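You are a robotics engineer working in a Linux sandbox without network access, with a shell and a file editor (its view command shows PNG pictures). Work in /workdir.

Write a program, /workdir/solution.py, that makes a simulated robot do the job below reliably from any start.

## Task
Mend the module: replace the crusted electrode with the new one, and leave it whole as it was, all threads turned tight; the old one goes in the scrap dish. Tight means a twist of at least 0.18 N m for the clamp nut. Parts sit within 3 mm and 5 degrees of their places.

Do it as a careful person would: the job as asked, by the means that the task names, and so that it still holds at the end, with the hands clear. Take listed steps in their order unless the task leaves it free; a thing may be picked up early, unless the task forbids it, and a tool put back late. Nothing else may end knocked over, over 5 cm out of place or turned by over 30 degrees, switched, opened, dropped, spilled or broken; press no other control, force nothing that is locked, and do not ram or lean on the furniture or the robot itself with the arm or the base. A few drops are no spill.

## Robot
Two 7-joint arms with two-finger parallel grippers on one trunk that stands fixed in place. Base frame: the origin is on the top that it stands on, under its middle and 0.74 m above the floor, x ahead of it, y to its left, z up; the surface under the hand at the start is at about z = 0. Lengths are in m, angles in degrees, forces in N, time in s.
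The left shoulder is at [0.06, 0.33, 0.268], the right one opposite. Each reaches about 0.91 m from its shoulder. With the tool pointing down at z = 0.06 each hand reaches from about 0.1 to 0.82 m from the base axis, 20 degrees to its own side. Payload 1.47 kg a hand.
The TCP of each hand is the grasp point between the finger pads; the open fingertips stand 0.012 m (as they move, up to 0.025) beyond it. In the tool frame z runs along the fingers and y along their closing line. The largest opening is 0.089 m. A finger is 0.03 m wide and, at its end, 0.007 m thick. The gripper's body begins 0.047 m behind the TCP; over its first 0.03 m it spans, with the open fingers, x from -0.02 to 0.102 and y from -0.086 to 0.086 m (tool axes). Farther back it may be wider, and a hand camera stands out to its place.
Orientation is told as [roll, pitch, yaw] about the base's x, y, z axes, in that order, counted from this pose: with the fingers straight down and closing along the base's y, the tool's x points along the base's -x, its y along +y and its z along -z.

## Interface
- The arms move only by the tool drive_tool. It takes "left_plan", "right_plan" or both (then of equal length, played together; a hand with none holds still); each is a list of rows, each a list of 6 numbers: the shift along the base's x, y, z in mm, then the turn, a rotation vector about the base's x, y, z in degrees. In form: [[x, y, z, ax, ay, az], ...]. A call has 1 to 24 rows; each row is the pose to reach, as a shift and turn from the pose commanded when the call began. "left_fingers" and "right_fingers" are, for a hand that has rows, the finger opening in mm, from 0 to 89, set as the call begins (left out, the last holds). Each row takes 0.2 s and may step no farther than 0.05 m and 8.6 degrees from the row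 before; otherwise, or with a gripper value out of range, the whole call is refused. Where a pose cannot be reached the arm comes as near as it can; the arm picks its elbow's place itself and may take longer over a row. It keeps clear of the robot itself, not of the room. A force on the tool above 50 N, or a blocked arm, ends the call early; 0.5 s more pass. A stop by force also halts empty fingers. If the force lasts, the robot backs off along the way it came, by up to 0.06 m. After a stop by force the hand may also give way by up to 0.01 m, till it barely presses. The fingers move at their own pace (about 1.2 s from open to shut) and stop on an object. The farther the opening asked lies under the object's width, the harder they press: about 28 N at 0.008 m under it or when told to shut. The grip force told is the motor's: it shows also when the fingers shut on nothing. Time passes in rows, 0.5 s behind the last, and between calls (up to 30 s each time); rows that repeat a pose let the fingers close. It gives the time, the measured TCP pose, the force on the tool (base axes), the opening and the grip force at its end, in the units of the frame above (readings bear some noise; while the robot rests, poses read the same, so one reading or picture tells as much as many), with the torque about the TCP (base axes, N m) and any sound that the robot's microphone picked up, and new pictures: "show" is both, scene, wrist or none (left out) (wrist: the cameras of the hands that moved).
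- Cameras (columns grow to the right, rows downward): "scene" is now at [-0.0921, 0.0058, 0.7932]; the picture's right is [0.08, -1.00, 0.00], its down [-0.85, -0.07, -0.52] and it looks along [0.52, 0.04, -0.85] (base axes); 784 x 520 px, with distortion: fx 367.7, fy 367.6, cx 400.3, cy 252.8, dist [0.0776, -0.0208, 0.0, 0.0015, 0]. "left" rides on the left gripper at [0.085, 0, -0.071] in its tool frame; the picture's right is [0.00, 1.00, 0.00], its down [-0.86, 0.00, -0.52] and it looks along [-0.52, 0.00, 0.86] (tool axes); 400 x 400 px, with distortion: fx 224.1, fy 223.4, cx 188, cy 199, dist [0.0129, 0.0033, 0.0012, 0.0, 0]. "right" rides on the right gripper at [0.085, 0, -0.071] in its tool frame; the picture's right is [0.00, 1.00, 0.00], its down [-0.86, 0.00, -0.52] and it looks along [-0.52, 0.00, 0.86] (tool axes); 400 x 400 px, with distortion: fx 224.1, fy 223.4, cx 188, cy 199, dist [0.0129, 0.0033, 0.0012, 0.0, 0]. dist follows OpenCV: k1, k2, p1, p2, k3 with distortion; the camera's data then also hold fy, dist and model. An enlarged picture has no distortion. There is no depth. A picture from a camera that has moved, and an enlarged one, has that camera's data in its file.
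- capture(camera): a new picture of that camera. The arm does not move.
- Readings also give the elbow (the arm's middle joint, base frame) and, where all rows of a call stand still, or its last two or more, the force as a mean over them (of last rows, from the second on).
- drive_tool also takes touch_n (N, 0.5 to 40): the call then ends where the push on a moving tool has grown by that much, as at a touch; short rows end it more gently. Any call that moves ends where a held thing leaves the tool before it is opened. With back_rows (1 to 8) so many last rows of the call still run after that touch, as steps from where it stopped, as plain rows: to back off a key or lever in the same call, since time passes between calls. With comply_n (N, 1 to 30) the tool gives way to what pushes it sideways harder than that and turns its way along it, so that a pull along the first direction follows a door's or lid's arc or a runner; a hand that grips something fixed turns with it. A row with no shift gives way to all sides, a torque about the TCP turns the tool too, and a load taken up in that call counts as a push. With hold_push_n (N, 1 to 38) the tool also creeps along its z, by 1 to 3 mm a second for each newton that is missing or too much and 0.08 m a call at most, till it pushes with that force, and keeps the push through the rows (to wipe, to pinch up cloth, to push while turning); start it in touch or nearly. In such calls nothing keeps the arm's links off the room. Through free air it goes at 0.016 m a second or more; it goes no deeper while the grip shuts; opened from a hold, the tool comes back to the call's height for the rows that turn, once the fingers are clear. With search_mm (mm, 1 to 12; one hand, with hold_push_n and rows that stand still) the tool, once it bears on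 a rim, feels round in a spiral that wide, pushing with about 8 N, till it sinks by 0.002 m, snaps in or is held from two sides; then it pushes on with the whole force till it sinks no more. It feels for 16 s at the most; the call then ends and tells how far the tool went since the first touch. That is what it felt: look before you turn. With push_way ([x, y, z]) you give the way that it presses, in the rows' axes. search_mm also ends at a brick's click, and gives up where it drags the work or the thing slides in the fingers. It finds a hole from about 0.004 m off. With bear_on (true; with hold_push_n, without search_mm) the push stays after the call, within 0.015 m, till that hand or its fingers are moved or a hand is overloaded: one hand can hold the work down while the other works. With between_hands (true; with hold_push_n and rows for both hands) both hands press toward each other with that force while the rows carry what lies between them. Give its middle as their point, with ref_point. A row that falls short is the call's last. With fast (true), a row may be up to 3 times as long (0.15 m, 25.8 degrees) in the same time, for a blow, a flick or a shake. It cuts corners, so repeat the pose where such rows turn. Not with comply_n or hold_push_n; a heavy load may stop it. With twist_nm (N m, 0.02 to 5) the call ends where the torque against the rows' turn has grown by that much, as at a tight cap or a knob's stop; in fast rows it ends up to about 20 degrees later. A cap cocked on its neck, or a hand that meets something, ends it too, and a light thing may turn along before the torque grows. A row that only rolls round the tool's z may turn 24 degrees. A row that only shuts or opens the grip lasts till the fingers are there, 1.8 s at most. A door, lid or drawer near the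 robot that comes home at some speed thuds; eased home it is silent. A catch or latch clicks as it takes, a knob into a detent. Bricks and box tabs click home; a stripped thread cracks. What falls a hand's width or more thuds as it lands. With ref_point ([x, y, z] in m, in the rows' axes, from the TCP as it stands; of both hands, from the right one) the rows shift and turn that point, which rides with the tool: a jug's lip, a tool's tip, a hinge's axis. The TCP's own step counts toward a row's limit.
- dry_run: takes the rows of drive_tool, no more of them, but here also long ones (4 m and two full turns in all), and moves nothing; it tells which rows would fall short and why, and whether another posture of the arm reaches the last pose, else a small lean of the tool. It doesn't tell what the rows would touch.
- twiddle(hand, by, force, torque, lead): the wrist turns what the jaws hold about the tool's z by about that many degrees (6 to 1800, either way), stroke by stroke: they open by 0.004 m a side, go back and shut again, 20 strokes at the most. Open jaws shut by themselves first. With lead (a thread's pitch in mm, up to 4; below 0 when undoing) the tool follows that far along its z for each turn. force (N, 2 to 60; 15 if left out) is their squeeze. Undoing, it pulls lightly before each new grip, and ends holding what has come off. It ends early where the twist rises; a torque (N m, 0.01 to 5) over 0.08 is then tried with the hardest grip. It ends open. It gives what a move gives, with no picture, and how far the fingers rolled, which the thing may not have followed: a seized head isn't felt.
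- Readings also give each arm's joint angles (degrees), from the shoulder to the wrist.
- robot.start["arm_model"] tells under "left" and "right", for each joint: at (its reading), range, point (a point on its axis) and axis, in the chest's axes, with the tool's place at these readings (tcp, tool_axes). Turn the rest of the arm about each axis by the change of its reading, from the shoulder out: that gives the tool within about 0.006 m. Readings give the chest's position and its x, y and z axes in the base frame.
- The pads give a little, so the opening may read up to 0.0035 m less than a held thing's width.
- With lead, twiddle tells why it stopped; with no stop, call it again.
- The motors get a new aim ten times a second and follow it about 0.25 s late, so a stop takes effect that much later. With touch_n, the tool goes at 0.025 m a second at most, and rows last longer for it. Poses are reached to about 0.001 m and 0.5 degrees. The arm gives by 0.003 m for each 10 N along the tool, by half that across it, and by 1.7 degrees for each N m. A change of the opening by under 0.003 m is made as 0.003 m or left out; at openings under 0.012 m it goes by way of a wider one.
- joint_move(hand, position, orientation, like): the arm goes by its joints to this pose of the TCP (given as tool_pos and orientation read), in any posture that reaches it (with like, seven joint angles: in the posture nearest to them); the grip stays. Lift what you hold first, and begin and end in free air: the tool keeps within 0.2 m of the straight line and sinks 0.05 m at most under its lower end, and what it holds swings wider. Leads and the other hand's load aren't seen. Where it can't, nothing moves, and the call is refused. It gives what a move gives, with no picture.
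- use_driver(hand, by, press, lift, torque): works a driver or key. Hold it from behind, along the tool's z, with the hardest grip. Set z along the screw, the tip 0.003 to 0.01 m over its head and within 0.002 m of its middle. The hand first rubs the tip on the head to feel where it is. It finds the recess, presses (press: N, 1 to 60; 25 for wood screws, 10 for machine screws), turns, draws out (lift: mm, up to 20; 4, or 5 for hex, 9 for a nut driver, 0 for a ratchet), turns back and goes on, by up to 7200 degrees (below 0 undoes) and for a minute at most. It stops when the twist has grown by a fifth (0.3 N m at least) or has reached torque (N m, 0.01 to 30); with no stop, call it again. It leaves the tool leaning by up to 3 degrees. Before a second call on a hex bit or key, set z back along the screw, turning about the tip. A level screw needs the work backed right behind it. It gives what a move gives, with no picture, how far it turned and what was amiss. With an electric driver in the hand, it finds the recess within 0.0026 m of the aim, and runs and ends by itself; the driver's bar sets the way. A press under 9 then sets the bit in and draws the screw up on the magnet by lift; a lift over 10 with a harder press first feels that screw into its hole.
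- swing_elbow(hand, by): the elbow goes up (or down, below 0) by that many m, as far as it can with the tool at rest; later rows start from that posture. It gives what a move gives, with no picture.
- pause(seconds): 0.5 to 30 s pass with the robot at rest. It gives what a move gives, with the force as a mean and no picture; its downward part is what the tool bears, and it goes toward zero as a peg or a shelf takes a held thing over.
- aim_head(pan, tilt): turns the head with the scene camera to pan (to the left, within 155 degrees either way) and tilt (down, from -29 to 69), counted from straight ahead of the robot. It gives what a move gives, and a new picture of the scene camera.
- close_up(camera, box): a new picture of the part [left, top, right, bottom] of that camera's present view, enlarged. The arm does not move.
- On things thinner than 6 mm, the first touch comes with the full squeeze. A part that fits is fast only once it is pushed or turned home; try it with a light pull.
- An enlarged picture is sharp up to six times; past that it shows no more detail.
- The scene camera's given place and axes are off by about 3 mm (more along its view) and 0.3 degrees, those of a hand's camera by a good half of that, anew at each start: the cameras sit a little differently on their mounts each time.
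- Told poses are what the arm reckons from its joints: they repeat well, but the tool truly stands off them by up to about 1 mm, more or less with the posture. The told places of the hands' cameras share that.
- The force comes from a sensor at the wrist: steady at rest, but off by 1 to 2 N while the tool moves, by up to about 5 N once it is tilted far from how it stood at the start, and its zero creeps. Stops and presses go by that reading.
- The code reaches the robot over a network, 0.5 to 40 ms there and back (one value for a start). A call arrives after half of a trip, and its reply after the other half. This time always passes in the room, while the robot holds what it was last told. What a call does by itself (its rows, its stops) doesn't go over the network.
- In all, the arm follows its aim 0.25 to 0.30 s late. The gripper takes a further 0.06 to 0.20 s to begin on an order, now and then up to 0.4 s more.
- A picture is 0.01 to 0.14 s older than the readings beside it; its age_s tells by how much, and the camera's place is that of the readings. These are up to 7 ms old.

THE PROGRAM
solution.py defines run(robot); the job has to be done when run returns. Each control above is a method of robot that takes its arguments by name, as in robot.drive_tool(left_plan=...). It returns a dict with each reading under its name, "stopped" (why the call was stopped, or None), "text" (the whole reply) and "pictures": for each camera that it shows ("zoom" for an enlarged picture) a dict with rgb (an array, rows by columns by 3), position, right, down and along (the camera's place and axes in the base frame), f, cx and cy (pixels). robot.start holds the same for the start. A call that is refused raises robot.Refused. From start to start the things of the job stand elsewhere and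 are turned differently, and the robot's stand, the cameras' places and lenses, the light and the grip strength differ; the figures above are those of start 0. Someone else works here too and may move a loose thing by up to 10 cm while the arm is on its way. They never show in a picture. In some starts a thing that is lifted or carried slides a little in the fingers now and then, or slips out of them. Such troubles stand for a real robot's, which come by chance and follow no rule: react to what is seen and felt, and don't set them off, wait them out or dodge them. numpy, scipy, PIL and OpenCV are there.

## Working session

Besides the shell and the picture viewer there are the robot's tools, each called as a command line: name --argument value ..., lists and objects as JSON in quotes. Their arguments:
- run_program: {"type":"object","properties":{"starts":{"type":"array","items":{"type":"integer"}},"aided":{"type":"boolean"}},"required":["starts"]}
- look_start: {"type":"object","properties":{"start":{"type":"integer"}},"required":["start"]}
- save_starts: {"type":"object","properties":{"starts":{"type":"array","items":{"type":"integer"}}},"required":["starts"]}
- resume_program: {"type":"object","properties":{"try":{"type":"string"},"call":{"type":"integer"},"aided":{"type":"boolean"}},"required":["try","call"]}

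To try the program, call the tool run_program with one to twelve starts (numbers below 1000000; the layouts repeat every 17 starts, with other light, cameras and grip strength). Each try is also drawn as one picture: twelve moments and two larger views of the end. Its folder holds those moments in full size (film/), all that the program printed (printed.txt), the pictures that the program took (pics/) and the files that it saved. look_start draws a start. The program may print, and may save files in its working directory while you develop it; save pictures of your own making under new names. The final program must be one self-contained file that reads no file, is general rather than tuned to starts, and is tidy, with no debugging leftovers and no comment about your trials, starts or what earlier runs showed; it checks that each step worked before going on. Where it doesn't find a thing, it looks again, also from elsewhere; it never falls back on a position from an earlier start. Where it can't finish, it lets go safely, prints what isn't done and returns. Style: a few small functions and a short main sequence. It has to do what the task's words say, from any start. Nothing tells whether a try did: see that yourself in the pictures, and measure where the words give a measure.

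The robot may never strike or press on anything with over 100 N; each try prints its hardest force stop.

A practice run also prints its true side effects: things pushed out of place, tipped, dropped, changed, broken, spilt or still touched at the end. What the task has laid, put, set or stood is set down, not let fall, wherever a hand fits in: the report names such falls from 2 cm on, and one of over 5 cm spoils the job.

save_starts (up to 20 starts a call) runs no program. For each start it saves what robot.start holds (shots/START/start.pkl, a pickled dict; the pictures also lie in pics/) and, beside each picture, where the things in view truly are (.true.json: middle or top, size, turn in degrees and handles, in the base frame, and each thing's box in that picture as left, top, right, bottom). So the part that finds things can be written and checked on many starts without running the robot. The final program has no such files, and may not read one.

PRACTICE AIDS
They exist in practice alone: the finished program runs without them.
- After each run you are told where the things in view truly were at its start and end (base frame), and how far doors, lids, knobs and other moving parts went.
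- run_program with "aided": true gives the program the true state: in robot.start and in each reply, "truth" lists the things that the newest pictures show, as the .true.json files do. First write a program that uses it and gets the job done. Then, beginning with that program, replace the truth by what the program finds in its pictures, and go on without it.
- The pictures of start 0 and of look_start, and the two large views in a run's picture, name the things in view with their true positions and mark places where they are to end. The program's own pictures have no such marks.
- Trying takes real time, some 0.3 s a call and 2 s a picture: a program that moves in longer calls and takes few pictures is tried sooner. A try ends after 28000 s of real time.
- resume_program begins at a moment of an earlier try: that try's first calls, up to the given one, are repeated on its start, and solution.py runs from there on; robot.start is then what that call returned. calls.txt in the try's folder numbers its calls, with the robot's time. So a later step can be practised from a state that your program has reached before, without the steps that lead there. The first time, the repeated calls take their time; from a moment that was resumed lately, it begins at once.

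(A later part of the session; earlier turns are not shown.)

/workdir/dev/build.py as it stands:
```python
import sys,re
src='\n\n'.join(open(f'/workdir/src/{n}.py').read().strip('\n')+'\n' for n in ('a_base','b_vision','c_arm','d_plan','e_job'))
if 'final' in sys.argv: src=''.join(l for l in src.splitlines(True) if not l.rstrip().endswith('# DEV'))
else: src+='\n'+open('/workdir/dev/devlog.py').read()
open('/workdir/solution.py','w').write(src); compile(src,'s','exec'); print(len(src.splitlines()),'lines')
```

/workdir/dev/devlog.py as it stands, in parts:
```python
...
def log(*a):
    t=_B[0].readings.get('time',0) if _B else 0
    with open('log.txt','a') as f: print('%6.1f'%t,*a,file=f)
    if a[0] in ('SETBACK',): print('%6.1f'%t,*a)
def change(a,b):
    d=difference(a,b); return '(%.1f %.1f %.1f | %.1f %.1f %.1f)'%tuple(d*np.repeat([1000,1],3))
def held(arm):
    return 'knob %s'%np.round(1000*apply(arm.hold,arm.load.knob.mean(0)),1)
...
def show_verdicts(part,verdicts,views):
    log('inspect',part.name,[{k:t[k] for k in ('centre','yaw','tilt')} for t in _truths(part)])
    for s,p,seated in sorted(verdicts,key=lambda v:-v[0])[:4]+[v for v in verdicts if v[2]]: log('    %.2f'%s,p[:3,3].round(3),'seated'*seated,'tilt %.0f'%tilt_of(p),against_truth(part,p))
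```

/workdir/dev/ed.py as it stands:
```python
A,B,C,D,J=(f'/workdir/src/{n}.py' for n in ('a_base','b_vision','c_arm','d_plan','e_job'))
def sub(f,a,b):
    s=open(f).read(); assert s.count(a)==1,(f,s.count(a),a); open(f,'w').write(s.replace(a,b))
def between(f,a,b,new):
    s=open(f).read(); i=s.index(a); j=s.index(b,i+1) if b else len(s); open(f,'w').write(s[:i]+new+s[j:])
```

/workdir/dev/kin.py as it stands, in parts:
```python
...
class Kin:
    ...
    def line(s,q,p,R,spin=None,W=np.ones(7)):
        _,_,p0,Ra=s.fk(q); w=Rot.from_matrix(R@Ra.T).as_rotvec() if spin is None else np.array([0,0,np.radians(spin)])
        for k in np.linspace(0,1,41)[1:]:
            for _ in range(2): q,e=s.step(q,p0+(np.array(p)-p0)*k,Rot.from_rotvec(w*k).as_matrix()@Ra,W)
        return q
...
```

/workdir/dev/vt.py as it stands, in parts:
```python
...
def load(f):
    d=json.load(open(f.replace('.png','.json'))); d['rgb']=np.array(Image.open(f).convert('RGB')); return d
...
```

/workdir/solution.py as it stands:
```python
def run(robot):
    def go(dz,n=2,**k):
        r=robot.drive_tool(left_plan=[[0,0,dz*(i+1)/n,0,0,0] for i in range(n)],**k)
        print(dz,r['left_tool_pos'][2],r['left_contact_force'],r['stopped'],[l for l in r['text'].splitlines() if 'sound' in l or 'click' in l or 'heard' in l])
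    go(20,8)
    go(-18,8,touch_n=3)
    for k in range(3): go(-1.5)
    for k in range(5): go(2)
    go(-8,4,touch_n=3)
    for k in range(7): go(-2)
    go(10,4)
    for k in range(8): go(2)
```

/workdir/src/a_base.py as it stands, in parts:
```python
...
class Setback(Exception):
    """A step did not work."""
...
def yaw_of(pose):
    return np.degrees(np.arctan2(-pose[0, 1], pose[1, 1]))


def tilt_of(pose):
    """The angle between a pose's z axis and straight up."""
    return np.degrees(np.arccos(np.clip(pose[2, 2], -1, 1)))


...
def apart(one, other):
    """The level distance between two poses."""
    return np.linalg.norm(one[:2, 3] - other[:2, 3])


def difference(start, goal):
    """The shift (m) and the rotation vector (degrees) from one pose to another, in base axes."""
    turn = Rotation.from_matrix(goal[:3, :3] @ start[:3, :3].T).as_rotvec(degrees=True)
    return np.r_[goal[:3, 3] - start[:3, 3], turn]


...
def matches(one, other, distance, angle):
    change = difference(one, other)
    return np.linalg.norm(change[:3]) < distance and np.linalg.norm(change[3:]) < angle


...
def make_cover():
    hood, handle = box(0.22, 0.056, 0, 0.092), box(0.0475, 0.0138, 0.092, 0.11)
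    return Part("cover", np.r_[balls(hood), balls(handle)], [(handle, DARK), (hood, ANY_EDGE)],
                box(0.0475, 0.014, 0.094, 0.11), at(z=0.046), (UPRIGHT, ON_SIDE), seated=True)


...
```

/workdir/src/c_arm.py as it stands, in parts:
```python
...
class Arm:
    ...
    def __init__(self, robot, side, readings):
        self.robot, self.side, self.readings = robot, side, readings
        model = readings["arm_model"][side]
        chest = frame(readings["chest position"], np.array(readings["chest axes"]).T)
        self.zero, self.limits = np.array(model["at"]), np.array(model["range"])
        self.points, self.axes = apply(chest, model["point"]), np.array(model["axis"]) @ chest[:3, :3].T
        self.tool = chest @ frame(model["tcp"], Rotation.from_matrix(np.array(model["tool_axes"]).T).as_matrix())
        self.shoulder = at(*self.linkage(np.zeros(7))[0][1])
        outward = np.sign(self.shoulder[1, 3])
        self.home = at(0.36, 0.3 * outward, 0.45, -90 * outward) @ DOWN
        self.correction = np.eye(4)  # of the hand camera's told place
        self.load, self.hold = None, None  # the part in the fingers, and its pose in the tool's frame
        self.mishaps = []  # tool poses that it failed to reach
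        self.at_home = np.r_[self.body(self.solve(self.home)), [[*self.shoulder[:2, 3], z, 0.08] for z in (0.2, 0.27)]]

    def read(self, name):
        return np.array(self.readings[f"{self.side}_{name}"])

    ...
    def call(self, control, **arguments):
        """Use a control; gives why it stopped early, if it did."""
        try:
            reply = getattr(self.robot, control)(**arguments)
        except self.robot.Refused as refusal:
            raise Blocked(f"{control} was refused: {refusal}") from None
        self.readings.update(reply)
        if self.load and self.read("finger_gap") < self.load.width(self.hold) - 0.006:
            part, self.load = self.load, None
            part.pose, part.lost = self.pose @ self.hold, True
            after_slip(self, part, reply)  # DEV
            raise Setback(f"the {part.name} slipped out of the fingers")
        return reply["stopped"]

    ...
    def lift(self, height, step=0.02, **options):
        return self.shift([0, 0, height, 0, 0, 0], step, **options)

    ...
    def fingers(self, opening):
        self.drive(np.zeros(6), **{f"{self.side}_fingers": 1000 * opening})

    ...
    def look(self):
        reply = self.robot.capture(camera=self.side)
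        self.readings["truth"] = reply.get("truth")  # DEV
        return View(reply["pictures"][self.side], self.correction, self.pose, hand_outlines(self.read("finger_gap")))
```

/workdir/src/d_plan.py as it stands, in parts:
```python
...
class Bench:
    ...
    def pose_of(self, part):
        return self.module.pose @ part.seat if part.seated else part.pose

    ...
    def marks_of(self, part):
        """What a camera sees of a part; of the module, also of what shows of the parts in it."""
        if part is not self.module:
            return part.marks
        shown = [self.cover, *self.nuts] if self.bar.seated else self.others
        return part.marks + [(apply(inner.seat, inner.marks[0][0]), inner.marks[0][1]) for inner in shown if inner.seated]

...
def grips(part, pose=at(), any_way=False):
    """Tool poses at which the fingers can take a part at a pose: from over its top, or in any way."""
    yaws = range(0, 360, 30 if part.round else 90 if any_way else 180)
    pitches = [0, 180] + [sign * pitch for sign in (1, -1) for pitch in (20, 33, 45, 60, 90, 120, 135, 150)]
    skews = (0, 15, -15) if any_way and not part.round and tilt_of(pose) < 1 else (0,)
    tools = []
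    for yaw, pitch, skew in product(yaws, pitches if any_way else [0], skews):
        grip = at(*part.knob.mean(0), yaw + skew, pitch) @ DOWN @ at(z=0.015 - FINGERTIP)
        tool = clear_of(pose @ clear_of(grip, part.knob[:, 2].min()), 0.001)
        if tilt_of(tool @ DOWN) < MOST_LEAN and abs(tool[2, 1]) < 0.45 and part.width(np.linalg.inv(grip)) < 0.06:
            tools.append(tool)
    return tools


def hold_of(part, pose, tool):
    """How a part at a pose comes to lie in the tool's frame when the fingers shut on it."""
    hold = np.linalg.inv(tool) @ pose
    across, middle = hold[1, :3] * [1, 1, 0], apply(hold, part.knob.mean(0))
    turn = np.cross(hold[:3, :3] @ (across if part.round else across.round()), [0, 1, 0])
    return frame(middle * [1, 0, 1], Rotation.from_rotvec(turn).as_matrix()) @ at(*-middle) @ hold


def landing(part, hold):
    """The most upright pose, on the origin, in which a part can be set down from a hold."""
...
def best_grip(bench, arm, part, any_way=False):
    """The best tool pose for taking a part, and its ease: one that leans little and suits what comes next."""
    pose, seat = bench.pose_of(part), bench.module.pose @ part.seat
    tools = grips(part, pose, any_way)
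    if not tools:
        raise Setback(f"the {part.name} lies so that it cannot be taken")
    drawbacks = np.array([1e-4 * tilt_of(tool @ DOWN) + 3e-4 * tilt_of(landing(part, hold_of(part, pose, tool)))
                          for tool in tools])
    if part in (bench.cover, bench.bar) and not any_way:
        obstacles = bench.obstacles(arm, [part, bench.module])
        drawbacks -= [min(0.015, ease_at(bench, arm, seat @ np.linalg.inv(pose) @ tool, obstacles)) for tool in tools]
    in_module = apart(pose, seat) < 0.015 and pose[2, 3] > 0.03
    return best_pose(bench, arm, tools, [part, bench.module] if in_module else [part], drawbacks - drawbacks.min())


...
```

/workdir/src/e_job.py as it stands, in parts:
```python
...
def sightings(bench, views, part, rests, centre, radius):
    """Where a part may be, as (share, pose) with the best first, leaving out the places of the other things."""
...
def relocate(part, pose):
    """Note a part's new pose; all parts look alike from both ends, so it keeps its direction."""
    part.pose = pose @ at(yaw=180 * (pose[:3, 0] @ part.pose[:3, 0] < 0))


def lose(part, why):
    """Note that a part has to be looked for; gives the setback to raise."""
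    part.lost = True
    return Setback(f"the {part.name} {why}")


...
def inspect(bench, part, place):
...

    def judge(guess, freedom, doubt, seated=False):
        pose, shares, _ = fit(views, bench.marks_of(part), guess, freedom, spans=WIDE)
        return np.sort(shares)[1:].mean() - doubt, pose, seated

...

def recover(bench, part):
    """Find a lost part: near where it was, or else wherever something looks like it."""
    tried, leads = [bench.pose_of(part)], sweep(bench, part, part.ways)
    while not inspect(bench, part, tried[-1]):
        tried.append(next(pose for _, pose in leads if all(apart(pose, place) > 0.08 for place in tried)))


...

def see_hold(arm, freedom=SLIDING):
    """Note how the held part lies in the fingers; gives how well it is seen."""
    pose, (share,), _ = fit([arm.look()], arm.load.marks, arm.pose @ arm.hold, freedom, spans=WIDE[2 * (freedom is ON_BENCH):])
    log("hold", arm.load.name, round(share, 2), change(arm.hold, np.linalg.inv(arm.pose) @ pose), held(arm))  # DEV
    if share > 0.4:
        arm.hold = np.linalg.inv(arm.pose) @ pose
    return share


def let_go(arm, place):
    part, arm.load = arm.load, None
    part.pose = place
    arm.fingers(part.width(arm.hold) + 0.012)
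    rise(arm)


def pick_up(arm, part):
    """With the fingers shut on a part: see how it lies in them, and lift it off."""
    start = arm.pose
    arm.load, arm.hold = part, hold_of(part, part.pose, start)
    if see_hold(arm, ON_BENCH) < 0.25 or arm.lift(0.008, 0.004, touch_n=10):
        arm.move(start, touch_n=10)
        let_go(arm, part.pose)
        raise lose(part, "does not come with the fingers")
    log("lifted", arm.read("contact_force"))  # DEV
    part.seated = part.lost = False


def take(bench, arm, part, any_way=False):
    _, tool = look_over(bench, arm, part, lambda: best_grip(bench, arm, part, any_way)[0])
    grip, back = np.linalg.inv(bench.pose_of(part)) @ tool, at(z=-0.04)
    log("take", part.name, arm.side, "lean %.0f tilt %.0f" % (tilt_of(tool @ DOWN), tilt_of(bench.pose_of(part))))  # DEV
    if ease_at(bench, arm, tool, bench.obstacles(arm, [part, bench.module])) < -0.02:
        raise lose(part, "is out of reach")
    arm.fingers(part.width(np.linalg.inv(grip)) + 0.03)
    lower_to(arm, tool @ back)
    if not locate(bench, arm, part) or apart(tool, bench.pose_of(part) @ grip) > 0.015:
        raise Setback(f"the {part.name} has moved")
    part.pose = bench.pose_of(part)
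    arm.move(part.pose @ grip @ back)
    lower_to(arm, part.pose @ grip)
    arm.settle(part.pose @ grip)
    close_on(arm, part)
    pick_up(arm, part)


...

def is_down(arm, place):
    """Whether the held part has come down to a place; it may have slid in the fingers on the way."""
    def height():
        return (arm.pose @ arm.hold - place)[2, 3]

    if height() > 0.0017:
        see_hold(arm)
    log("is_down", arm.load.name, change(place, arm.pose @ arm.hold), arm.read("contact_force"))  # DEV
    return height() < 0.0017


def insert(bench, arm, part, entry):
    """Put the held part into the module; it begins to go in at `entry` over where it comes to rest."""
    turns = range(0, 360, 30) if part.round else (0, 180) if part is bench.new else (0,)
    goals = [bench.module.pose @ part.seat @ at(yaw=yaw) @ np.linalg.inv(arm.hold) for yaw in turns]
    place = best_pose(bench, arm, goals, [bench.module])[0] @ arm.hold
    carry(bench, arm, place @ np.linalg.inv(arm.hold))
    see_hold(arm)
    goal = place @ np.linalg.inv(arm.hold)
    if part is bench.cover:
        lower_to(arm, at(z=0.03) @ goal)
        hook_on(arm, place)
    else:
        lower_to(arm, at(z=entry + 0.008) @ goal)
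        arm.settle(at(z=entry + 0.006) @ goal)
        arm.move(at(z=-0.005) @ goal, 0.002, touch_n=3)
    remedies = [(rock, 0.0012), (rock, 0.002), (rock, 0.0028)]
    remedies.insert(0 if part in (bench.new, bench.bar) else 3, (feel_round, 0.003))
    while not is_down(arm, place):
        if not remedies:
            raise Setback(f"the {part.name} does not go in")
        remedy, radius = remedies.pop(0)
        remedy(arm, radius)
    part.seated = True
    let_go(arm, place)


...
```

resume_program --try "023_start408" --call 25

```text
start 408: the program ran to its end; ended at 82 s after 27 calls; force stops 0; side effects: em cover is still touched; picture: runs/025_start408/film.png
truly, at the start (base frame, m): electrode module middle [0.478, -0.039, 0.061], turned 167.0 degrees; sodium electrode middle [0.533, -0.051, 0.076], turned 167.0 degrees; new electrode middle [0.732, 0.093, 0.023], turned -27.0 degrees; chloride electrode middle [0.478, -0.039, 0.076], turned 167.0 degrees; calcium electrode middle [0.451, -0.033, 0.076], turned 167.0 degrees; reference electrode middle [0.424, -0.027, 0.076], turned 167.0 degrees; clamp bar middle [0.478, -0.039, 0.105], turned 167.0 degrees; clamp nut middle [0.564, -0.058, 0.119], turned 167.0 degrees; clamp nut middle [0.392, -0.02, 0.119], turned 167.0 degrees; electrode cover middle [0.478, -0.039, 0.1], turned 167.0 degrees; crusted electrode middle [0.506, -0.045, 0.076], turned 167.0 degrees; dish top [0.226, -0.074, 0.004], turned 142.0 degrees; module leaflet middle [0.558, -0.283, 0.133], turned -166.0 degrees; scrap dish middle [0.226, -0.074, 0.013], turned 142.0 degrees
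truly, at the end (base frame, m): electrode module middle [0.478, -0.039, 0.061], turned 167.0 degrees; sodium electrode middle [0.533, -0.051, 0.076], turned 167.0 degrees; new electrode middle [0.732, 0.093, 0.023], turned -27.0 degrees; chloride electrode middle [0.478, -0.039, 0.076], turned 167.0 degrees; calcium electrode middle [0.451, -0.033, 0.076], turned 167.0 degrees; reference electrode middle [0.423, -0.027, 0.076], turned 167.0 degrees; clamp bar middle [0.478, -0.039, 0.105], turned 167.0 degrees; clamp nut middle [0.564, -0.058, 0.119], turned 167.0 degrees; clamp nut middle [0.392, -0.02, 0.119], turned 167.0 degrees; electrode cover middle [0.478, -0.039, 0.114], turned 167.0 degrees; crusted electrode middle [0.505, -0.045, 0.076], turned 167.0 degrees; dish top [0.226, -0.074, 0.004], turned 142.0 degrees; module leaflet middle [0.558, -0.283, 0.133], turned -166.0 degrees; scrap dish middle [0.226, -0.074, 0.013], turned 142.0 degrees
20 0.1848 [0.1, 0.1, -2.0] None ['heard: pop']
-18 0.1667 [0.2, 0.2, -2.0] None []
-1.5 0.166 [-0.1, 0.5, 0.0] None []
-1.5 0.166 [-0.5, 0.8, 2.3] None []
-1.5 0.1659 [0.2, 1.0, 5.2] None []
2 0.166 [-0.3, 0.7, 2.7] None []
2 0.166 [0.2, 0.3, -1.3] None []
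2 0.1683 [0.3, 0.8, -1.8] None []
2 0.1704 [0.1, 0.1, -2.1] None []
2 0.1719 [0.3, 0.3, -2.0] None []
-8 0.1658 [0.3, 0.2, -1.9] stopped in row 4 (left hand): the force on the tool changed by as much as was asked; the commanded pose now lies on the row's line, as far along as the tool got []
-2 0.1658 [0.1, 0.6, 1.7] None []
-2 0.1657 [-1.0, 1.6, 5.3] None []
-2 0.1657 [-2.7, 2.9, 8.5] None []
-2 0.1656 [-2.0, 3.5, 11.3] None []
-2 0.1654 [-2.7, 4.1, 13.9] None []
-2 0.1648 [-6.0, 7.3, 17.4] None ['heard: snap']
-2 0.1648 [-8.8, 9.6, 20.8] None []
10 0.1648 [-1.8, 3.5, 4.7] None []
2 0.1648 [-0.5, 2.7, 1.4] None []
2 0.1648 [0.8, 2.7, -3.6] None []
2 0.1648 [2.3, 1.9, -8.0] None []
2 0.1648 [3.6, 0.9, -11.3] None []
2 0.1648 [5.2, -0.6, -14.7] None []
2 0.1648 [6.3, -1.6, -17.8] None []
2 0.176 [0.0, 0.4, -2.3] None ['heard: pop']
2 0.1783 [0.2, 0.2, -2.3] None []
```

```bash
cd /workdir; python3 - <<'EOF'
import sys; sys.path.insert(0,'/workdir/dev')
from ed import *
sub(A,'at(z=0.046), (UPRIGHT, ON_SIDE)','at(z=0.0455), (UPRIGHT, ON_SIDE)')
sub(D,'if any_way and not part.round and tilt_of(pose) < 1 else (0,)','if any_way and "electrode" in part.name and tilt_of(pose) < 1 and pose[2, 3] < 0.01 else (0,)')
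sub(D,'''    drawbacks = np.array([1e-4 * tilt_of(tool @ DOWN) + 3e-4 * tilt_of(landing(part, hold_of(part, pose, tool)))
                          for tool in tools])
''','''    holds = [hold_of(part, pose, tool) for tool in tools]
    drawbacks = 1e-4 * np.array([tilt_of(tool @ DOWN) + 2 * np.linalg.norm(difference(pose, tool @ hold)[3:])
                                 + 3 * tilt_of(landing(part, hold)) for tool, hold in zip(tools, holds)])
''')
sub(D,'seat @ np.linalg.inv(pose) @ tool, obstacles)) for tool in tools]','seat @ np.linalg.inv(hold), obstacles)) for hold in holds]')
sub(C,'''        self.mishaps = []''','''        self.heard = ""  # the last sound that its moves made
        self.mishaps = []''')
sub(C,'''        self.readings.update(reply)
''','''        self.readings.update(reply)
        self.heard = next((line for line in reply["text"].splitlines() if line.startswith("heard")), self.heard)
        "heard" in reply["text"] and log("  sound", self.heard, reply.get("heard"))  # DEV
''')
between(J,'    def judge(guess','def recover','''    def judge(guess, freedom, doubt):
        pose, shares, _ = fit(views, bench.marks_of(part), guess, freedom, spans=WIDE)
        return np.sort(shares)[1:].mean() - doubt, pose

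    hits, verdicts = sightings(bench, views, part, rests, [*place[:2, 3], 0], 0.25)[:8], []
    near_seat = part.seat is not None and apart(place, module) < 0.22
    if near_seat:
        hits += [hit for z in (0.045, 0.1) for hit in sightings(bench, views, part, rests, [*module[:2, 3], z], 0.13)[:5]]
        verdicts += [judge(at(*place[:2, 3], z, yaw_of(place)), TUMBLED, 0.1) for z in np.arange(0.045, place[2, 3], 0.01)]
        verdicts += [judge(module @ part.seat, ON_BENCH, -0.05)]
    verdicts += [judge(pose, *model) for _, pose in hits for model in ((ON_BENCH, 0), (TUMBLED, 0.1))]
    score, pose = max(verdicts, key=lambda verdict: verdict[0], default=(0, None))
    show_verdicts(part, verdicts, views)  # DEV
    if score > LIKELY:
        part.pose = bench.pose_of(part)
        part.seated = near_seat and tilt_of(pose) < 4 and matches(pose, module @ part.seat, 0.003, 360)
        relocate(part, pose)
    return score > LIKELY


''')
between(J,'def see_hold','def let_go','''def see_hold(arm, freedom=SLIDING):
    """Note how the held part lies in the fingers."""
    spans = WIDE if freedom is SLIDING else WIDE[3:]
    pose, (share,), _ = fit([arm.look()], arm.load.marks, arm.pose @ arm.hold, freedom, spans=spans)
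    log("hold", arm.load.name, round(share, 2), change(arm.hold, np.linalg.inv(arm.pose) @ pose), held(arm))  # DEV
    if share > 0.3:
        arm.hold = np.linalg.inv(arm.pose) @ pose


''')
between(J,'def pick_up','def take(','''def push(arm):
    """The force with which the hand bears down; below 0 for a pull."""
    return arm.read("contact_force")[2]


def pick_up(arm, part):
    """With the fingers shut on a part: see how it lies in them, and draw it off its place."""
    arm.load, arm.hold = part, hold_of(part, part.pose, arm.pose)
    see_hold(arm, ON_BENCH)
    height = 0.026 if part.seated else 0.008
    height = staged_pull(arm, part, height)  # DEV
    arm.lift(height, 0.004)
    log("lifted", arm.read("contact_force"))  # DEV
    if push(arm) < -9:
        arm.lift(-height, 0.004)
        let_go(arm, part.pose)
        raise lose(part, "does not come off")
    part.seated = part.lost = False


''')
sub(J,'''def is_down(arm''','''def press_home(arm):
    """Push the held cover down, harder and harder, until it snaps in."""
    steps = 0
    while "snap" not in arm.heard and push(arm) < 40 and steps < 20:
        arm.lift(-0.002, 0.001)
        steps += 1
    log("pressed", steps, arm.read("contact_force"), arm.heard)  # DEV
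    arm.lift(0.002 * steps, 0.004)
    if "snap" not in arm.heard:
        raise Setback("the cover does not snap in")


def is_down(arm''')
sub(J,'''        remedy(arm, radius)
    part.seated''','''        remedy(arm, radius)
    if part is bench.cover:
        press_home(arm)
    part.seated''')
s=open(J).read().replace('height() > 0.0017','height() > 0.002').replace('height() < 0.0017','height() < 0.002'); open(J,'w').write(s)
s=open('/workdir/dev/devlog.py').read()
s=s.replace("for s,p,seated in sorted(verdicts,key=lambda v:-v[0])[:4]+[v for v in verdicts if v[2]]: log('    %.2f'%s,p[:3,3].round(3),'seated'*seated,","for s,p in sorted(verdicts,key=lambda v:-v[0])[:5]: log('    %.2f'%s,p[:3,3].round(3),")
s+='''def staged_pull(arm,part,height):
    if not part.seated or part.round: return height
    F=[]; z=arm.pose[2,3]
    for k in range(12):
        arm.lift(.002); F.append(round(float(push(arm)),1))
        if arm.pose[2,3]>z+.004 and F[-1]>-4: break
    log('pull',part.name,F); return height-.002*len(F)
'''
open('/workdir/dev/devlog.py','w').write(s)
EOF
python3 dev/build.py
```

```text
1514 lines
```

run_program --starts '[310,314,305]' --aided true

```text
start 310: the program ran to its end; ended at 986 s after 589 calls; force stops 0; side effects: none; picture: runs/026_start310/film.png
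truly, at the start (base frame, m): electrode module middle [0.209, 0.074, 0.061], turned -142.0 degrees; sodium electrode middle [0.253, 0.108, 0.076], turned -142.0 degrees; chloride electrode middle [0.209, 0.074, 0.076], turned -142.0 degrees; calcium electrode middle [0.187, 0.057, 0.076], turned -142.0 degrees; reference electrode middle [0.164, 0.04, 0.076], turned -142.0 degrees; clamp bar middle [0.209, 0.074, 0.105], turned -142.0 degrees; clamp nut middle [0.279, 0.128, 0.119], turned -142.0 degrees; clamp nut middle [0.139, 0.02, 0.119], turned -142.0 degrees; electrode cover middle [0.209, 0.074, 0.1], turned -142.0 degrees; crusted electrode middle [0.231, 0.091, 0.076], turned -142.0 degrees; dish top [0.202, -0.192, 0.004], turned -83.0 degrees; module leaflet middle [0.497, 0.09, 0.133], turned -82.0 degrees; scrap dish middle [0.202, -0.192, 0.013], turned -83.0 degrees
truly, at the end (base frame, m): electrode module middle [0.209, 0.074, 0.061], turned -142.0 degrees; sodium electrode middle [0.253, 0.108, 0.076], turned -142.0 degrees; new electrode middle [0.231, 0.091, 0.076], turned 38.0 degrees; chloride electrode middle [0.209, 0.074, 0.076], turned -142.0 degrees; calcium electrode middle [0.186, 0.057, 0.076], turned -142.0 degrees; reference electrode middle [0.164, 0.04, 0.076], turned -142.0 degrees; clamp bar middle [0.208, 0.074, 0.105], turned -143.0 degrees; clamp nut middle [0.278, 0.128, 0.119], turned 19.0 degrees; clamp nut middle [0.139, 0.02, 0.119], turned -14.0 degrees; electrode cover middle [0.209, 0.074, 0.1], turned -142.0 degrees; crusted electrode middle [0.202, -0.194, 0.027], turned -128.0 degrees; dish top [0.202, -0.192, 0.004], turned -83.0 degrees; black electrode plate middle [0.29, -0.427, 0.038], turned -90.0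 degrees; module leaflet middle [0.497, 0.09, 0.133], turned -82.0 degrees
 512.9 SETBACK the fingers missed the bar
 525.4 SETBACK joint_move was refused: it found no way there; nothing moved

start 314: the program ran to its end; ended at 773 s after 399 calls; force stops 0; side effects: none; picture: runs/026_start314/film.png
truly, at the start (base frame, m): electrode module middle [0.276, 0.19, 0.061], turned -157.0 degrees; sodium electrode middle [0.328, 0.212, 0.076], turned -157.0 degrees; new electrode middle [0.336, 0.394, 0.023], turned -100.0 degrees; chloride electrode middle [0.276, 0.19, 0.076], turned -157.0 degrees; calcium electrode middle [0.251, 0.179, 0.076], turned -157.0 degrees; reference electrode middle [0.225, 0.168, 0.076], turned -157.0 degrees; clamp bar middle [0.276, 0.19, 0.105], turned -157.0 degrees; clamp nut middle [0.357, 0.224, 0.119], turned -157.0 degrees; clamp nut middle [0.196, 0.155, 0.119], turned -157.0 degrees; electrode cover middle [0.276, 0.19, 0.1], turned -157.0 degrees; crusted electrode middle [0.302, 0.201, 0.076], turned -157.0 degrees; dish top [0.144, -0.028, 0.004], turned -158.0 degrees; module leaflet middle [0.466, -0.047, 0.133], turned -146.0 degrees; scrap dish middle [0.144, -0.028, 0.013], turned -158.0 degrees
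truly, at the end (base frame, m): electrode module middle [0.276, 0.19, 0.061], turned -157.0 degrees; sodium electrode middle [0.327, 0.212, 0.076], turned -157.0 degrees; new electrode middle [0.336, 0.394, 0.023], turned -100.0 degrees; chloride electrode middle [0.276, 0.19, 0.076], turned -157.0 degrees; calcium electrode middle [0.25, 0.179, 0.076], turned -157.0 degrees; reference electrode middle [0.224, 0.168, 0.076], turned -157.0 degrees; clamp bar middle [0.44, 0.471, 0.006], turned 180.0 degrees; clamp nut middle [0.441, 0.37, 0.008], turned -61.0 degrees; clamp nut middle [0.282, 0.029, 0.008], turned -110.0 degrees; electrode cover middle [0.561, 0.309, 0.055], turned -100.0 degrees; crusted electrode middle [0.141, -0.023, 0.027], turned -158.0 degrees; dish top [0.145, -0.028, 0.004], turned -158.0 degrees
 398.6 SETBACK the crusted electrode is not in its place
 526.4 SETBACK joint_move was refused: it found no way there; nothing moved
 565.4 SETBACK joint_move was refused: it found no way there; nothing moved
 605.5 SETBACK joint_move was refused: it found no way there; nothing moved
 645.0 SETBACK joint_move was refused: it found no way there; nothing moved
 684.5 SETBACK joint_move was refused: it found no way there; nothing moved
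 723.4 SETBACK joint_move was refused: it found no way there; nothing moved
 763.2 SETBACK joint_move was refused: it found no way there; nothing moved
Stopped because joint_move was refused: it found no way there; nothing moved. Not done: scrap the crusted electrode, fit the new electrode, put the bar on, screw a nut tight, screw a nut tight, put the cover on, draw the hands back

start 305: the program ran to its end; ended at 948 s after 549 calls; force stops 0; side effects: none; picture: runs/026_start305/film.png
truly, at the start (base frame, m): electrode module middle [0.463, -0.09, 0.061], turned 8.0 degrees; sodium electrode middle [0.407, -0.097, 0.076], turned 8.0 degrees; new electrode middle [0.116, -0.159, 0.023], turned -14.0 degrees; chloride electrode middle [0.463, -0.09, 0.076], turned 8.0 degrees; calcium electrode middle [0.491, -0.086, 0.076], turned 8.0 degrees; reference electrode middle [0.518, -0.082, 0.076], turned 8.0 degrees; clamp bar middle [0.463, -0.09, 0.105], turned 8.0 degrees; clamp nut middle [0.376, -0.102, 0.119], turned 8.0 degrees; clamp nut middle [0.55, -0.078, 0.119], turned 8.0 degrees; electrode cover middle [0.463, -0.09, 0.1], turned 8.0 degrees; crusted electrode middle [0.435, -0.094, 0.076], turned 8.0 degrees; dish top [0.677, 0.073, 0.004], turned -32.0 degrees; module leaflet middle [0.343, 0.15, 0.133], turned 13.0 degrees
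truly, at the end (base frame, m): electrode module middle [0.462, -0.09, 0.061], turned 8.0 degrees; sodium electrode middle [0.407, -0.098, 0.076], turned 8.0 degrees; new electrode middle [0.435, -0.094, 0.076], turned -172.0 degrees; chloride electrode middle [0.462, -0.091, 0.076], turned 8.0 degrees; calcium electrode middle [0.49, -0.087, 0.076], turned 8.0 degrees; reference electrode middle [0.518, -0.083, 0.076], turned 8.0 degrees; clamp bar middle [0.463, -0.09, 0.105], turned 8.0 degrees; clamp nut middle [0.375, -0.102, 0.119], turned 105.0 degrees; clamp nut middle [0.55, -0.078, 0.119], turned 83.0 degrees; electrode cover middle [0.462, -0.09, 0.1], turned 8.0 degrees; crusted electrode middle [0.677, 0.074, 0.027], turned 18.0 degrees; dish top [0.677, 0.072, 0.004], turned -32.0 degrees; module leaflet middle [0.343, 0.15, 0.133], turned 13.0 degrees
 563.7 SETBACK the module is not where it was
 583.7 SETBACK the module is not where it was
```

```bash
cd /workdir; grep -hE "pull|sound|pressed|confirm|is_down|slip|tight" runs/026_*/log.txt | cut -c1-150; echo; awk '$1>375 && $1<570' runs/026_start314/log.txt | grep -v settle | cut -c1-170 | head -40
```

```text
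  50.6   sound heard: pop pop
  50.6 pull cover [-3.8, -7.5, -10.8, -14.2, -1.6]
 310.2 pull bar [-0.8, -0.9]
 336.1 confirm crusted electrode 0.94 (-0.3 -0.1 -0.0 | -0.0 0.0 0.1)
 352.3 pull crusted electrode [-0.5, -0.6, -0.1]
 413.8 confirm crusted electrode 0.94 (-0.2 0.7 -0.0 | -0.0 -0.0 5.1)
 505.7 is_down new electrode (0.1 0.2 16.2 | 0.2 0.1 0.3) [-0.4  0.2  0.6]
 509.4 is_down new electrode (-1.7 -0.3 -0.1 | -0.1 -0.0 -0.2) [-0.3  0.4  0.8]
 515.8 confirm new electrode 1.0 (-0.0 -0.2 -0.0 | 0.0 0.0 -0.5)
 552.9 is_down bar (0.7 0.3 -0.1 | 0.1 -0.1 0.1) [-0.4 -0.5  2.1]
 559.1 confirm bar 0.85 (0.5 0.5 -0.0 | -0.0 0.0 0.2)
 559.1 == screw a nut tight
 629.2 is_down nut (-0.3 -0.3 0.4 | -0.0 0.0 0.0) [-0.5  0.1  0.6]
 634.8 confirm nut 0.99 (-0.0 0.0 0.0 | -0.0 0.0 1.4)
 741.5 tight 9 0.34 -0.01 [1.7 0.9 0.1]
 745.1 == screw a nut tight
 774.7 is_down nut (0.0 0.0 3.7 | 0.4 -0.1 0.1) [ 0.6 -0.2  0.3]
 780.1 is_down nut (0.4 0.1 0.1 | 0.1 -0.1 -0.1) [-0.7 -1.5  4.1]
 785.3 confirm nut 1.0 (-0.2 0.0 0.0 | 0.0 -0.0 -0.7)
 888.4 tight 7 0.31 -0.01 [-0.2 -0.4  0. ]
 931.5 is_down cover (0.0 0.3 0.2 | 0.0 -0.0 -0.1) [-0.9 -0.2 -0.3]
 936.0   sound heard: snap snap
 936.0 pressed 4 [-6.8 -3.8 13.6] heard: snap
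 942.7 confirm cover 0.54 (-0.1 -0.2 0.0 | -0.0 -0.0 0.3)
  53.2   sound heard: pop pop
  53.2 pull cover [-4.1, -10.1, -15.9, -1.5]
 330.4 pull bar [-1.3, -1.4, -1.4]
 357.4 confirm crusted electrode 0.96 (0.2 0.2 0.0 | 0.0 0.0 0.2)
 376.5 pull crusted electrode [-0.7, -0.6, -0.1]
 405.0 confirm crusted electrode 0.92 (0.6 -1.5 -0.0 | -0.0 -0.0 -0.4)
 484.9 is_down new electrode (0.6 0.2 15.2 | -0.1 0.0 -0.3) [0.5 0.1 0. ]
 488.4 is_down new electrode (1.0 0.3 0.7 | -0.1 0.0 0.9) [-0.1 -0.2  0.2]
 494.4 confirm new electrode 1.0 (0.4 0.2 -0.0 | 0.0 -0.0 -0.0)
 603.0 is_down bar (-0.2 -0.0 -0.1 | -0.2 -0.1 -0.2) [ 0.1  0.  -0.1]
 609.2 confirm bar 0.93 (-0.3 0.3 -0.0 | 0.0 -0.0 -0.3)
 609.2 == screw a nut tight
 638.1 is_down nut (-0.2 -0.2 3.8 | -0.2 0.2 -0.3) [ 0.2 -0.2  0. ]
 643.4 is_down nut (-0.4 1.0 -0.3 | -0.2 -0.3 -0.4) [-3.1  3.9  4.8]
 648.4 confirm nut 1.0 (-0.0 0.0 0.0 | -0.0 0.0 0.3)
 759.7 tight 7 0.36 0.0 [ 0.2 -0.5  0.1]
 763.6 == screw a nut tight
 796.7 is_down nut (0.2 -0.1 4.7 | -0.1 -0.1 -0.0) [ 0.1 -0.3 -0.4]
 802.0 is_down nut (0.1 0.4 4.2 | -0.0 0.2 -0.1) [0.  3.6 3.9]
 807.4 is_down nut (0.4 1.3 0.1 | 0.0 0.2 -0.0) [-0.5  6.7  4.7]
 812.9 confirm nut 1.0 (0.1 0.1 0.0 | 0.0 -0.0 1.0)
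 912.9 tight 1 0.31 -0.01 [-0.3 -0.3  0.1]
 970.1 is_down cover (0.7 0.5 0.3 | -0.2 -0.3 -0.0) [ 0.1 -0.2  0.2]
 975.7   sound heard: snap snap
 975.7 pressed 5 [-6.7  8.8 22. ] heard: snap
 983.0 confirm cover 0.56 (0.1 0.7 0.0 | 0.0 0.0 0.3)
  50.5   sound heard: pop pop
  50.5 pull cover [-4.6, -9.2, -12.7, -1.6]
 315.4 pull bar [-1.4, -1.4, -1.3]
 348.0 confirm crusted electrode 0.97 (0.2 0.2 -0.0 | 0.0 -0.0 0.5)
 367.7 pull crusted electrode [-0.3, -0.3, -0.4]
 398.6 confirm crusted electrode 0.96 (-2.2 4.7 -0.0 | 0.0 0.0 0.5)

 379.4 locate dish 0.55 (-0.6 0.1 -0.0 | 0.0 0.0 -0.2) truth err -1.0 0.2 yaw -0.5 z 0.013/0.012 tilt 0/0
 379.4 carry crusted electrode 10 up to 0.064, ends 0.012 over
 385.5 set_down crusted electrode True (0.5 -0.8 -0.1 | 0.1 -0.3 0.1) [ 0.143 -0.028  0.004] 0
 390.3 travel left [4.35, 3.64, 4.34, 3.7, 4.39, 3.74]
 398.6 locate dish 0.56 (2.2 -2.1 -0.0 | 0.0 0.0 -0.0) truth err 0.3 -1.9 yaw -0.5 z 0.013/0.012 tilt 0/0
 398.6 confirm crusted electrode 0.96 (-2.2 4.7 -0.0 | 0.0 0.0 0.5)
 398.6 SETBACK the crusted electrode is not in its place
 398.6 travel left [3.52, 3.28, 3.87, 3.26, 3.88, 3.28]
 411.4 inspect crusted electrode [{'centre': [0.141, -0.023, 0.027], 'yaw': -158.0, 'tilt': 0}]
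 411.4 sweep crusted electrode []
 427.3 travel right [458.11, 458.14, 458.17, 458.2, 455.53, 429.76]
 430.1 sweep crusted electrode ['0.73 0.334 0.461', '0.73 0.334 0.461', '0.72 0.337 0.493', '0.68 0.334 0.462', '0.68 0.334 0.462', '0.67 0.331 0.401']
 450.4 inspect crusted electrode [{'centre': [0.141, -0.023, 0.027], 'yaw': -158.0, 'tilt': 0}]
 464.5 travel right [466.02, 466.05, 466.08, 466.11, 454.11, 426.37]
 468.5 sweep crusted electrode ['0.73 0.336 0.492', '0.71 0.334 0.403', '0.67 0.337 0.461', '0.67 0.337 0.461', '0.63 -0.158 -0.338', '0.62 0.336 0.461']
 478.5 travel right [466.17, 466.2, 466.23, 466.26, 452.52, 422.27]
 483.3 sweep crusted electrode ['0.72 -0.100 -0.280', '0.72 0.358 0.413', '0.72 0.358 0.413', '0.65 -0.075 -0.305', '0.61 -0.101 -0.279', '0.61 -0.036 -0.223']
 483.3 travel right [799.17, 799.2, 764.89, 723.36, 628.28, 533.07]
 499.1 travel right [562.81, 566.26, 574.45, 585.99, 600.53, 618.19]
 500.1 travel right [572.87, 574.07, 586.79, 603.55, 623.2, 646.78]
 501.1 travel right [562.82, 566.29, 574.21, 585.79, 600.34, 618.04]
 502.0 inspect crusted electrode [{'centre': [0.141, -0.023, 0.027], 'yaw': -158.0, 'tilt': 0}]
 502.0     0.63 [-0.097 -0.269  0.013] tilt 90 truth err -254.0 -262.6 yaw -59.5 z 0.027/0.013 tilt 0/90
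 502.0     0.63 [-0.095 -0.271  0.011] tilt 90 truth err -252.6 -264.0 yaw 23.0 z 0.027/0.011 tilt 0/90
 502.0     0.61 [-0.099 -0.267  0.036] tilt 89 truth err -256.5 -260.5 yaw 35.0 z 0.027/0.037 tilt 0/89
 502.0     0.61 [-0.077 -0.289  0.042] tilt 89 truth err -234.8 -282.0 yaw 22.5 z 0.027/0.043 tilt 0/89
 502.0     0.61 [-0.076 -0.29   0.041] tilt 89 truth err -233.8 -283.0 yaw 27.9 z 0.027/0.041 tilt 0/89
 502.0 travel right [767.63, 734.09, 698.96, 656.58, 612.5, 581.19]
 522.0 travel left [165.02, 220.32, 258.99, 250.59, 242.0, 314.53]
 526.4 SETBACK joint_move was refused: it found no way there; nothing moved
 529.9 travel right [734.85, 734.88, 696.23, 650.4, 602.84, 453.74]
 537.0 travel right [469.3, 471.52, 478.39, 488.65, 501.45, 516.98]
 538.0 travel right [476.61, 477.19, 488.27, 502.67, 519.52, 539.66]
 538.9 travel right [468.64, 471.46, 478.34, 488.52, 501.56, 517.36]
 539.9 inspect crusted electrode [{'centre': [0.141, -0.023, 0.027], 'yaw': -158.0, 'tilt': 0}]
 539.9     0.63 [-0.097 -0.27   0.013] tilt 90 truth err -254.3 -263.1 yaw -68.1 z 0.027/0.013 tilt 0/90
 539.9     0.61 [-0.079 -0.287  0.044] tilt 89 truth err -235.7 -280.9 yaw 23.5 z 0.027/0.045 tilt 0/89
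 539.9     0.61 [-0.157 -0.331  0.013] tilt 90 truth err -282.1 -291.9 yaw -60.3 z 0.027/0.013 tilt 0/90
 539.9     0.61 [-0.099 -0.267  0.036] tilt 90 truth err -256.8 -259.7 yaw 27.3 z 0.027/0.036 tilt 0/90
 539.9     0.61 [-0.096 -0.271  0.011] tilt 90 truth err -252.9 -264.6 yaw 23.4 z 0.027/0.011 tilt 0/90
```

```bash
cd /workdir; awk '$1>495 && $1<535' runs/026_start310/log.txt | grep -v settle | cut -c1-170; echo;  awk '$1>540 && $1<600' runs/026_start305/log.txt | grep -v settle | cut -c1-170
```

```text
 495.2 locate module 0.94 (-0.1 0.0 -0.0 | -0.0 0.0 -0.2) truth err -0.2 -0.4 yaw -0.5 z 0.061/0.025 tilt 0/0
 499.4 locate bar 0.99 (1.2 -0.0 -0.0 | 0.0 0.0 0.1) truth err 1.2 0.1 yaw 0.1 z 0.006/0.006 tilt 0/0
 499.4 take bar left lean 0 tilt 0
 506.4 locate bar 0.97 (-0.9 -1.2 -0.0 | 0.0 0.0 -0.2) truth err 3.3 2.9 yaw -0.1 z 0.006/0.006 tilt 0/0
 512.9 gap bar 0.0089 0.2 [ 0.1 -0.2  0.1]
 512.9 SETBACK the fingers missed the bar
 521.9 locate module 0.99 (0.1 -0.3 -0.0 | -0.0 -0.0 -0.0) truth err -0.0 -0.6 yaw -0.5 z 0.061/0.025 tilt 0/0
 525.4 locate bar 0.02 (-0.6 1.6 -0.0 | -0.0 -0.0 2.0) truth err 69.7 67.6 yaw 2.9 z 0.006/0.006 tilt 0/0
 525.4    sighted 0.66 (-70.1 -66.8 -0.0 | 0.0 0.0 179.2) truth err 0.2 -0.9 yaw 0.1 z 0.006/0.006 tilt 0/0
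 525.4 travel left [79.28, 122.46, 124.96, 93.83, 92.96, 100.45]
 525.4 SETBACK joint_move was refused: it found no way there; nothing moved
 534.1 locate bar 0.98 (-0.1 2.5 -0.0 | -0.0 0.0 0.2) truth err 0.1 1.6 yaw 0.3 z 0.006/0.006 tilt 0/0
 534.1 take bar right lean 0 tilt 0

 546.8 hold bar 0.88 (0.1 0.2 0.5 | 0.0 -0.0 0.0) knob [-0.   0.3 19.2]
 552.9 is_down bar (0.7 0.3 -0.1 | 0.1 -0.1 0.1) [-0.4 -0.5  2.1]
 559.1 locate module 0.6 (0.4 0.1 -0.0 | -0.0 0.0 -0.2) truth err 0.4 -0.5 yaw -0.1 z 0.061/0.025 tilt 0/0
 559.1 confirm bar 0.85 (0.5 0.5 -0.0 | -0.0 0.0 0.2)
 559.1 == screw a nut tight
 560.6 locate module 0.52 (-0.2 0.1 -0.0 | -0.0 0.0 0.1) truth err 0.2 -0.4 yaw -0.0 z 0.061/0.025 tilt 0/0
 560.6    sighted 0.63 (5.4 -33.4 -0.0 | -0.0 -0.0 0.3) truth err 5.7 -33.9 yaw 0.2 z 0.061/0.025 tilt 0/0
 562.1 locate module 0.26 (0.3 -0.4 -0.0 | -0.0 -0.0 1.0) truth err 6.0 -34.3 yaw 1.2 z 0.061/0.025 tilt 0/0
 562.1    sighted 0.6 (-12.5 -48.9 0.0 | -0.0 0.0 -0.1) truth err -6.7 -82.8 yaw 0.1 z 0.061/0.025 tilt 0/0
 563.7 locate module 0.24 (-1.3 -1.3 -0.0 | 0.0 -0.0 0.1) truth err -8.0 -84.1 yaw 0.2 z 0.061/0.025 tilt 0/0
 563.7 SETBACK the module is not where it was
 574.5 inspect module [{'centre': [0.463, -0.09, 0.061], 'yaw': 8.0, 'tilt': 0}]
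 574.5     0.78 [ 0.463 -0.095 -0.003] tilt 6 truth err -0.5 0.0 yaw -0.0 z 0.061/0.024 tilt 0/6
 574.5     0.78 [ 0.463 -0.095 -0.003] tilt 6 truth err -0.5 0.0 yaw -0.0 z 0.061/0.024 tilt 0/6
 574.5     0.69 [ 0.463 -0.09  -0.   ] tilt 0 truth err -0.4 -0.3 yaw 0.1 z 0.061/0.025 tilt 0/0
 574.5     0.69 [ 0.463 -0.09  -0.   ] tilt 0 truth err -0.4 -0.3 yaw 0.1 z 0.061/0.025 tilt 0/0
 574.5     0.39 [ 0.454 -0.052 -0.008] tilt 4 truth err -9.8 41.2 yaw 0.1 z 0.061/0.018 tilt 0/4
 580.6 locate module 0.4 (-0.8 -0.9 0.0 | 0.0 0.0 0.1) truth err -1.3 -0.9 yaw 0.0 z 0.061/0.024 tilt 0/6
 580.6    sighted 0.65 (-3.6 24.6 0.0 | -0.0 0.0 0.1) truth err -4.1 24.7 yaw 0.1 z 0.061/0.024 tilt 0/6
 582.1 locate module 0.26 (0.3 3.3 0.0 | -0.0 0.0 -0.7) truth err -3.8 28.0 yaw -0.6 z 0.061/0.024 tilt 0/6
 582.1    sighted 0.66 (-16.8 64.2 -0.0 | -0.0 0.0 180.0) truth err -19.2 78.5 yaw 0.1 z 0.061/0.024 tilt 0/6
 583.7 locate module 0.4 (-1.7 1.1 -0.0 | 0.0 -0.0 0.0) truth err -20.8 79.6 yaw 0.1 z 0.061/0.024 tilt 0/6
 583.7 SETBACK the module is not where it was
 596.6 inspect module [{'centre': [0.463, -0.09, 0.061], 'yaw': 8.0, 'tilt': 0}]
 596.6     0.59 [ 0.464 -0.091 -0.   ] tilt 0 truth err 0.8 -0.8 yaw 0.0 z 0.061/0.025 tilt 0/0
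 596.6     0.59 [ 0.464 -0.091 -0.   ] tilt 0 truth err 0.8 -0.8 yaw 0.0 z 0.061/0.025 tilt 0/0
 596.6     0.47 [ 0.464 -0.091 -0.   ] tilt 0 truth err 0.9 -0.9 yaw -0.0 z 0.061/0.025 tilt 0/0
 596.6     0.47 [ 0.464 -0.091 -0.   ] tilt 0 truth err 0.9 -0.9 yaw -0.0 z 0.061/0.025 tilt 0/0
 596.6     0.30 [ 0.448 -0.131 -0.   ] tilt 0 truth err -15.5 -40.5 yaw 0.2 z 0.061/0.025 tilt 0/0
```

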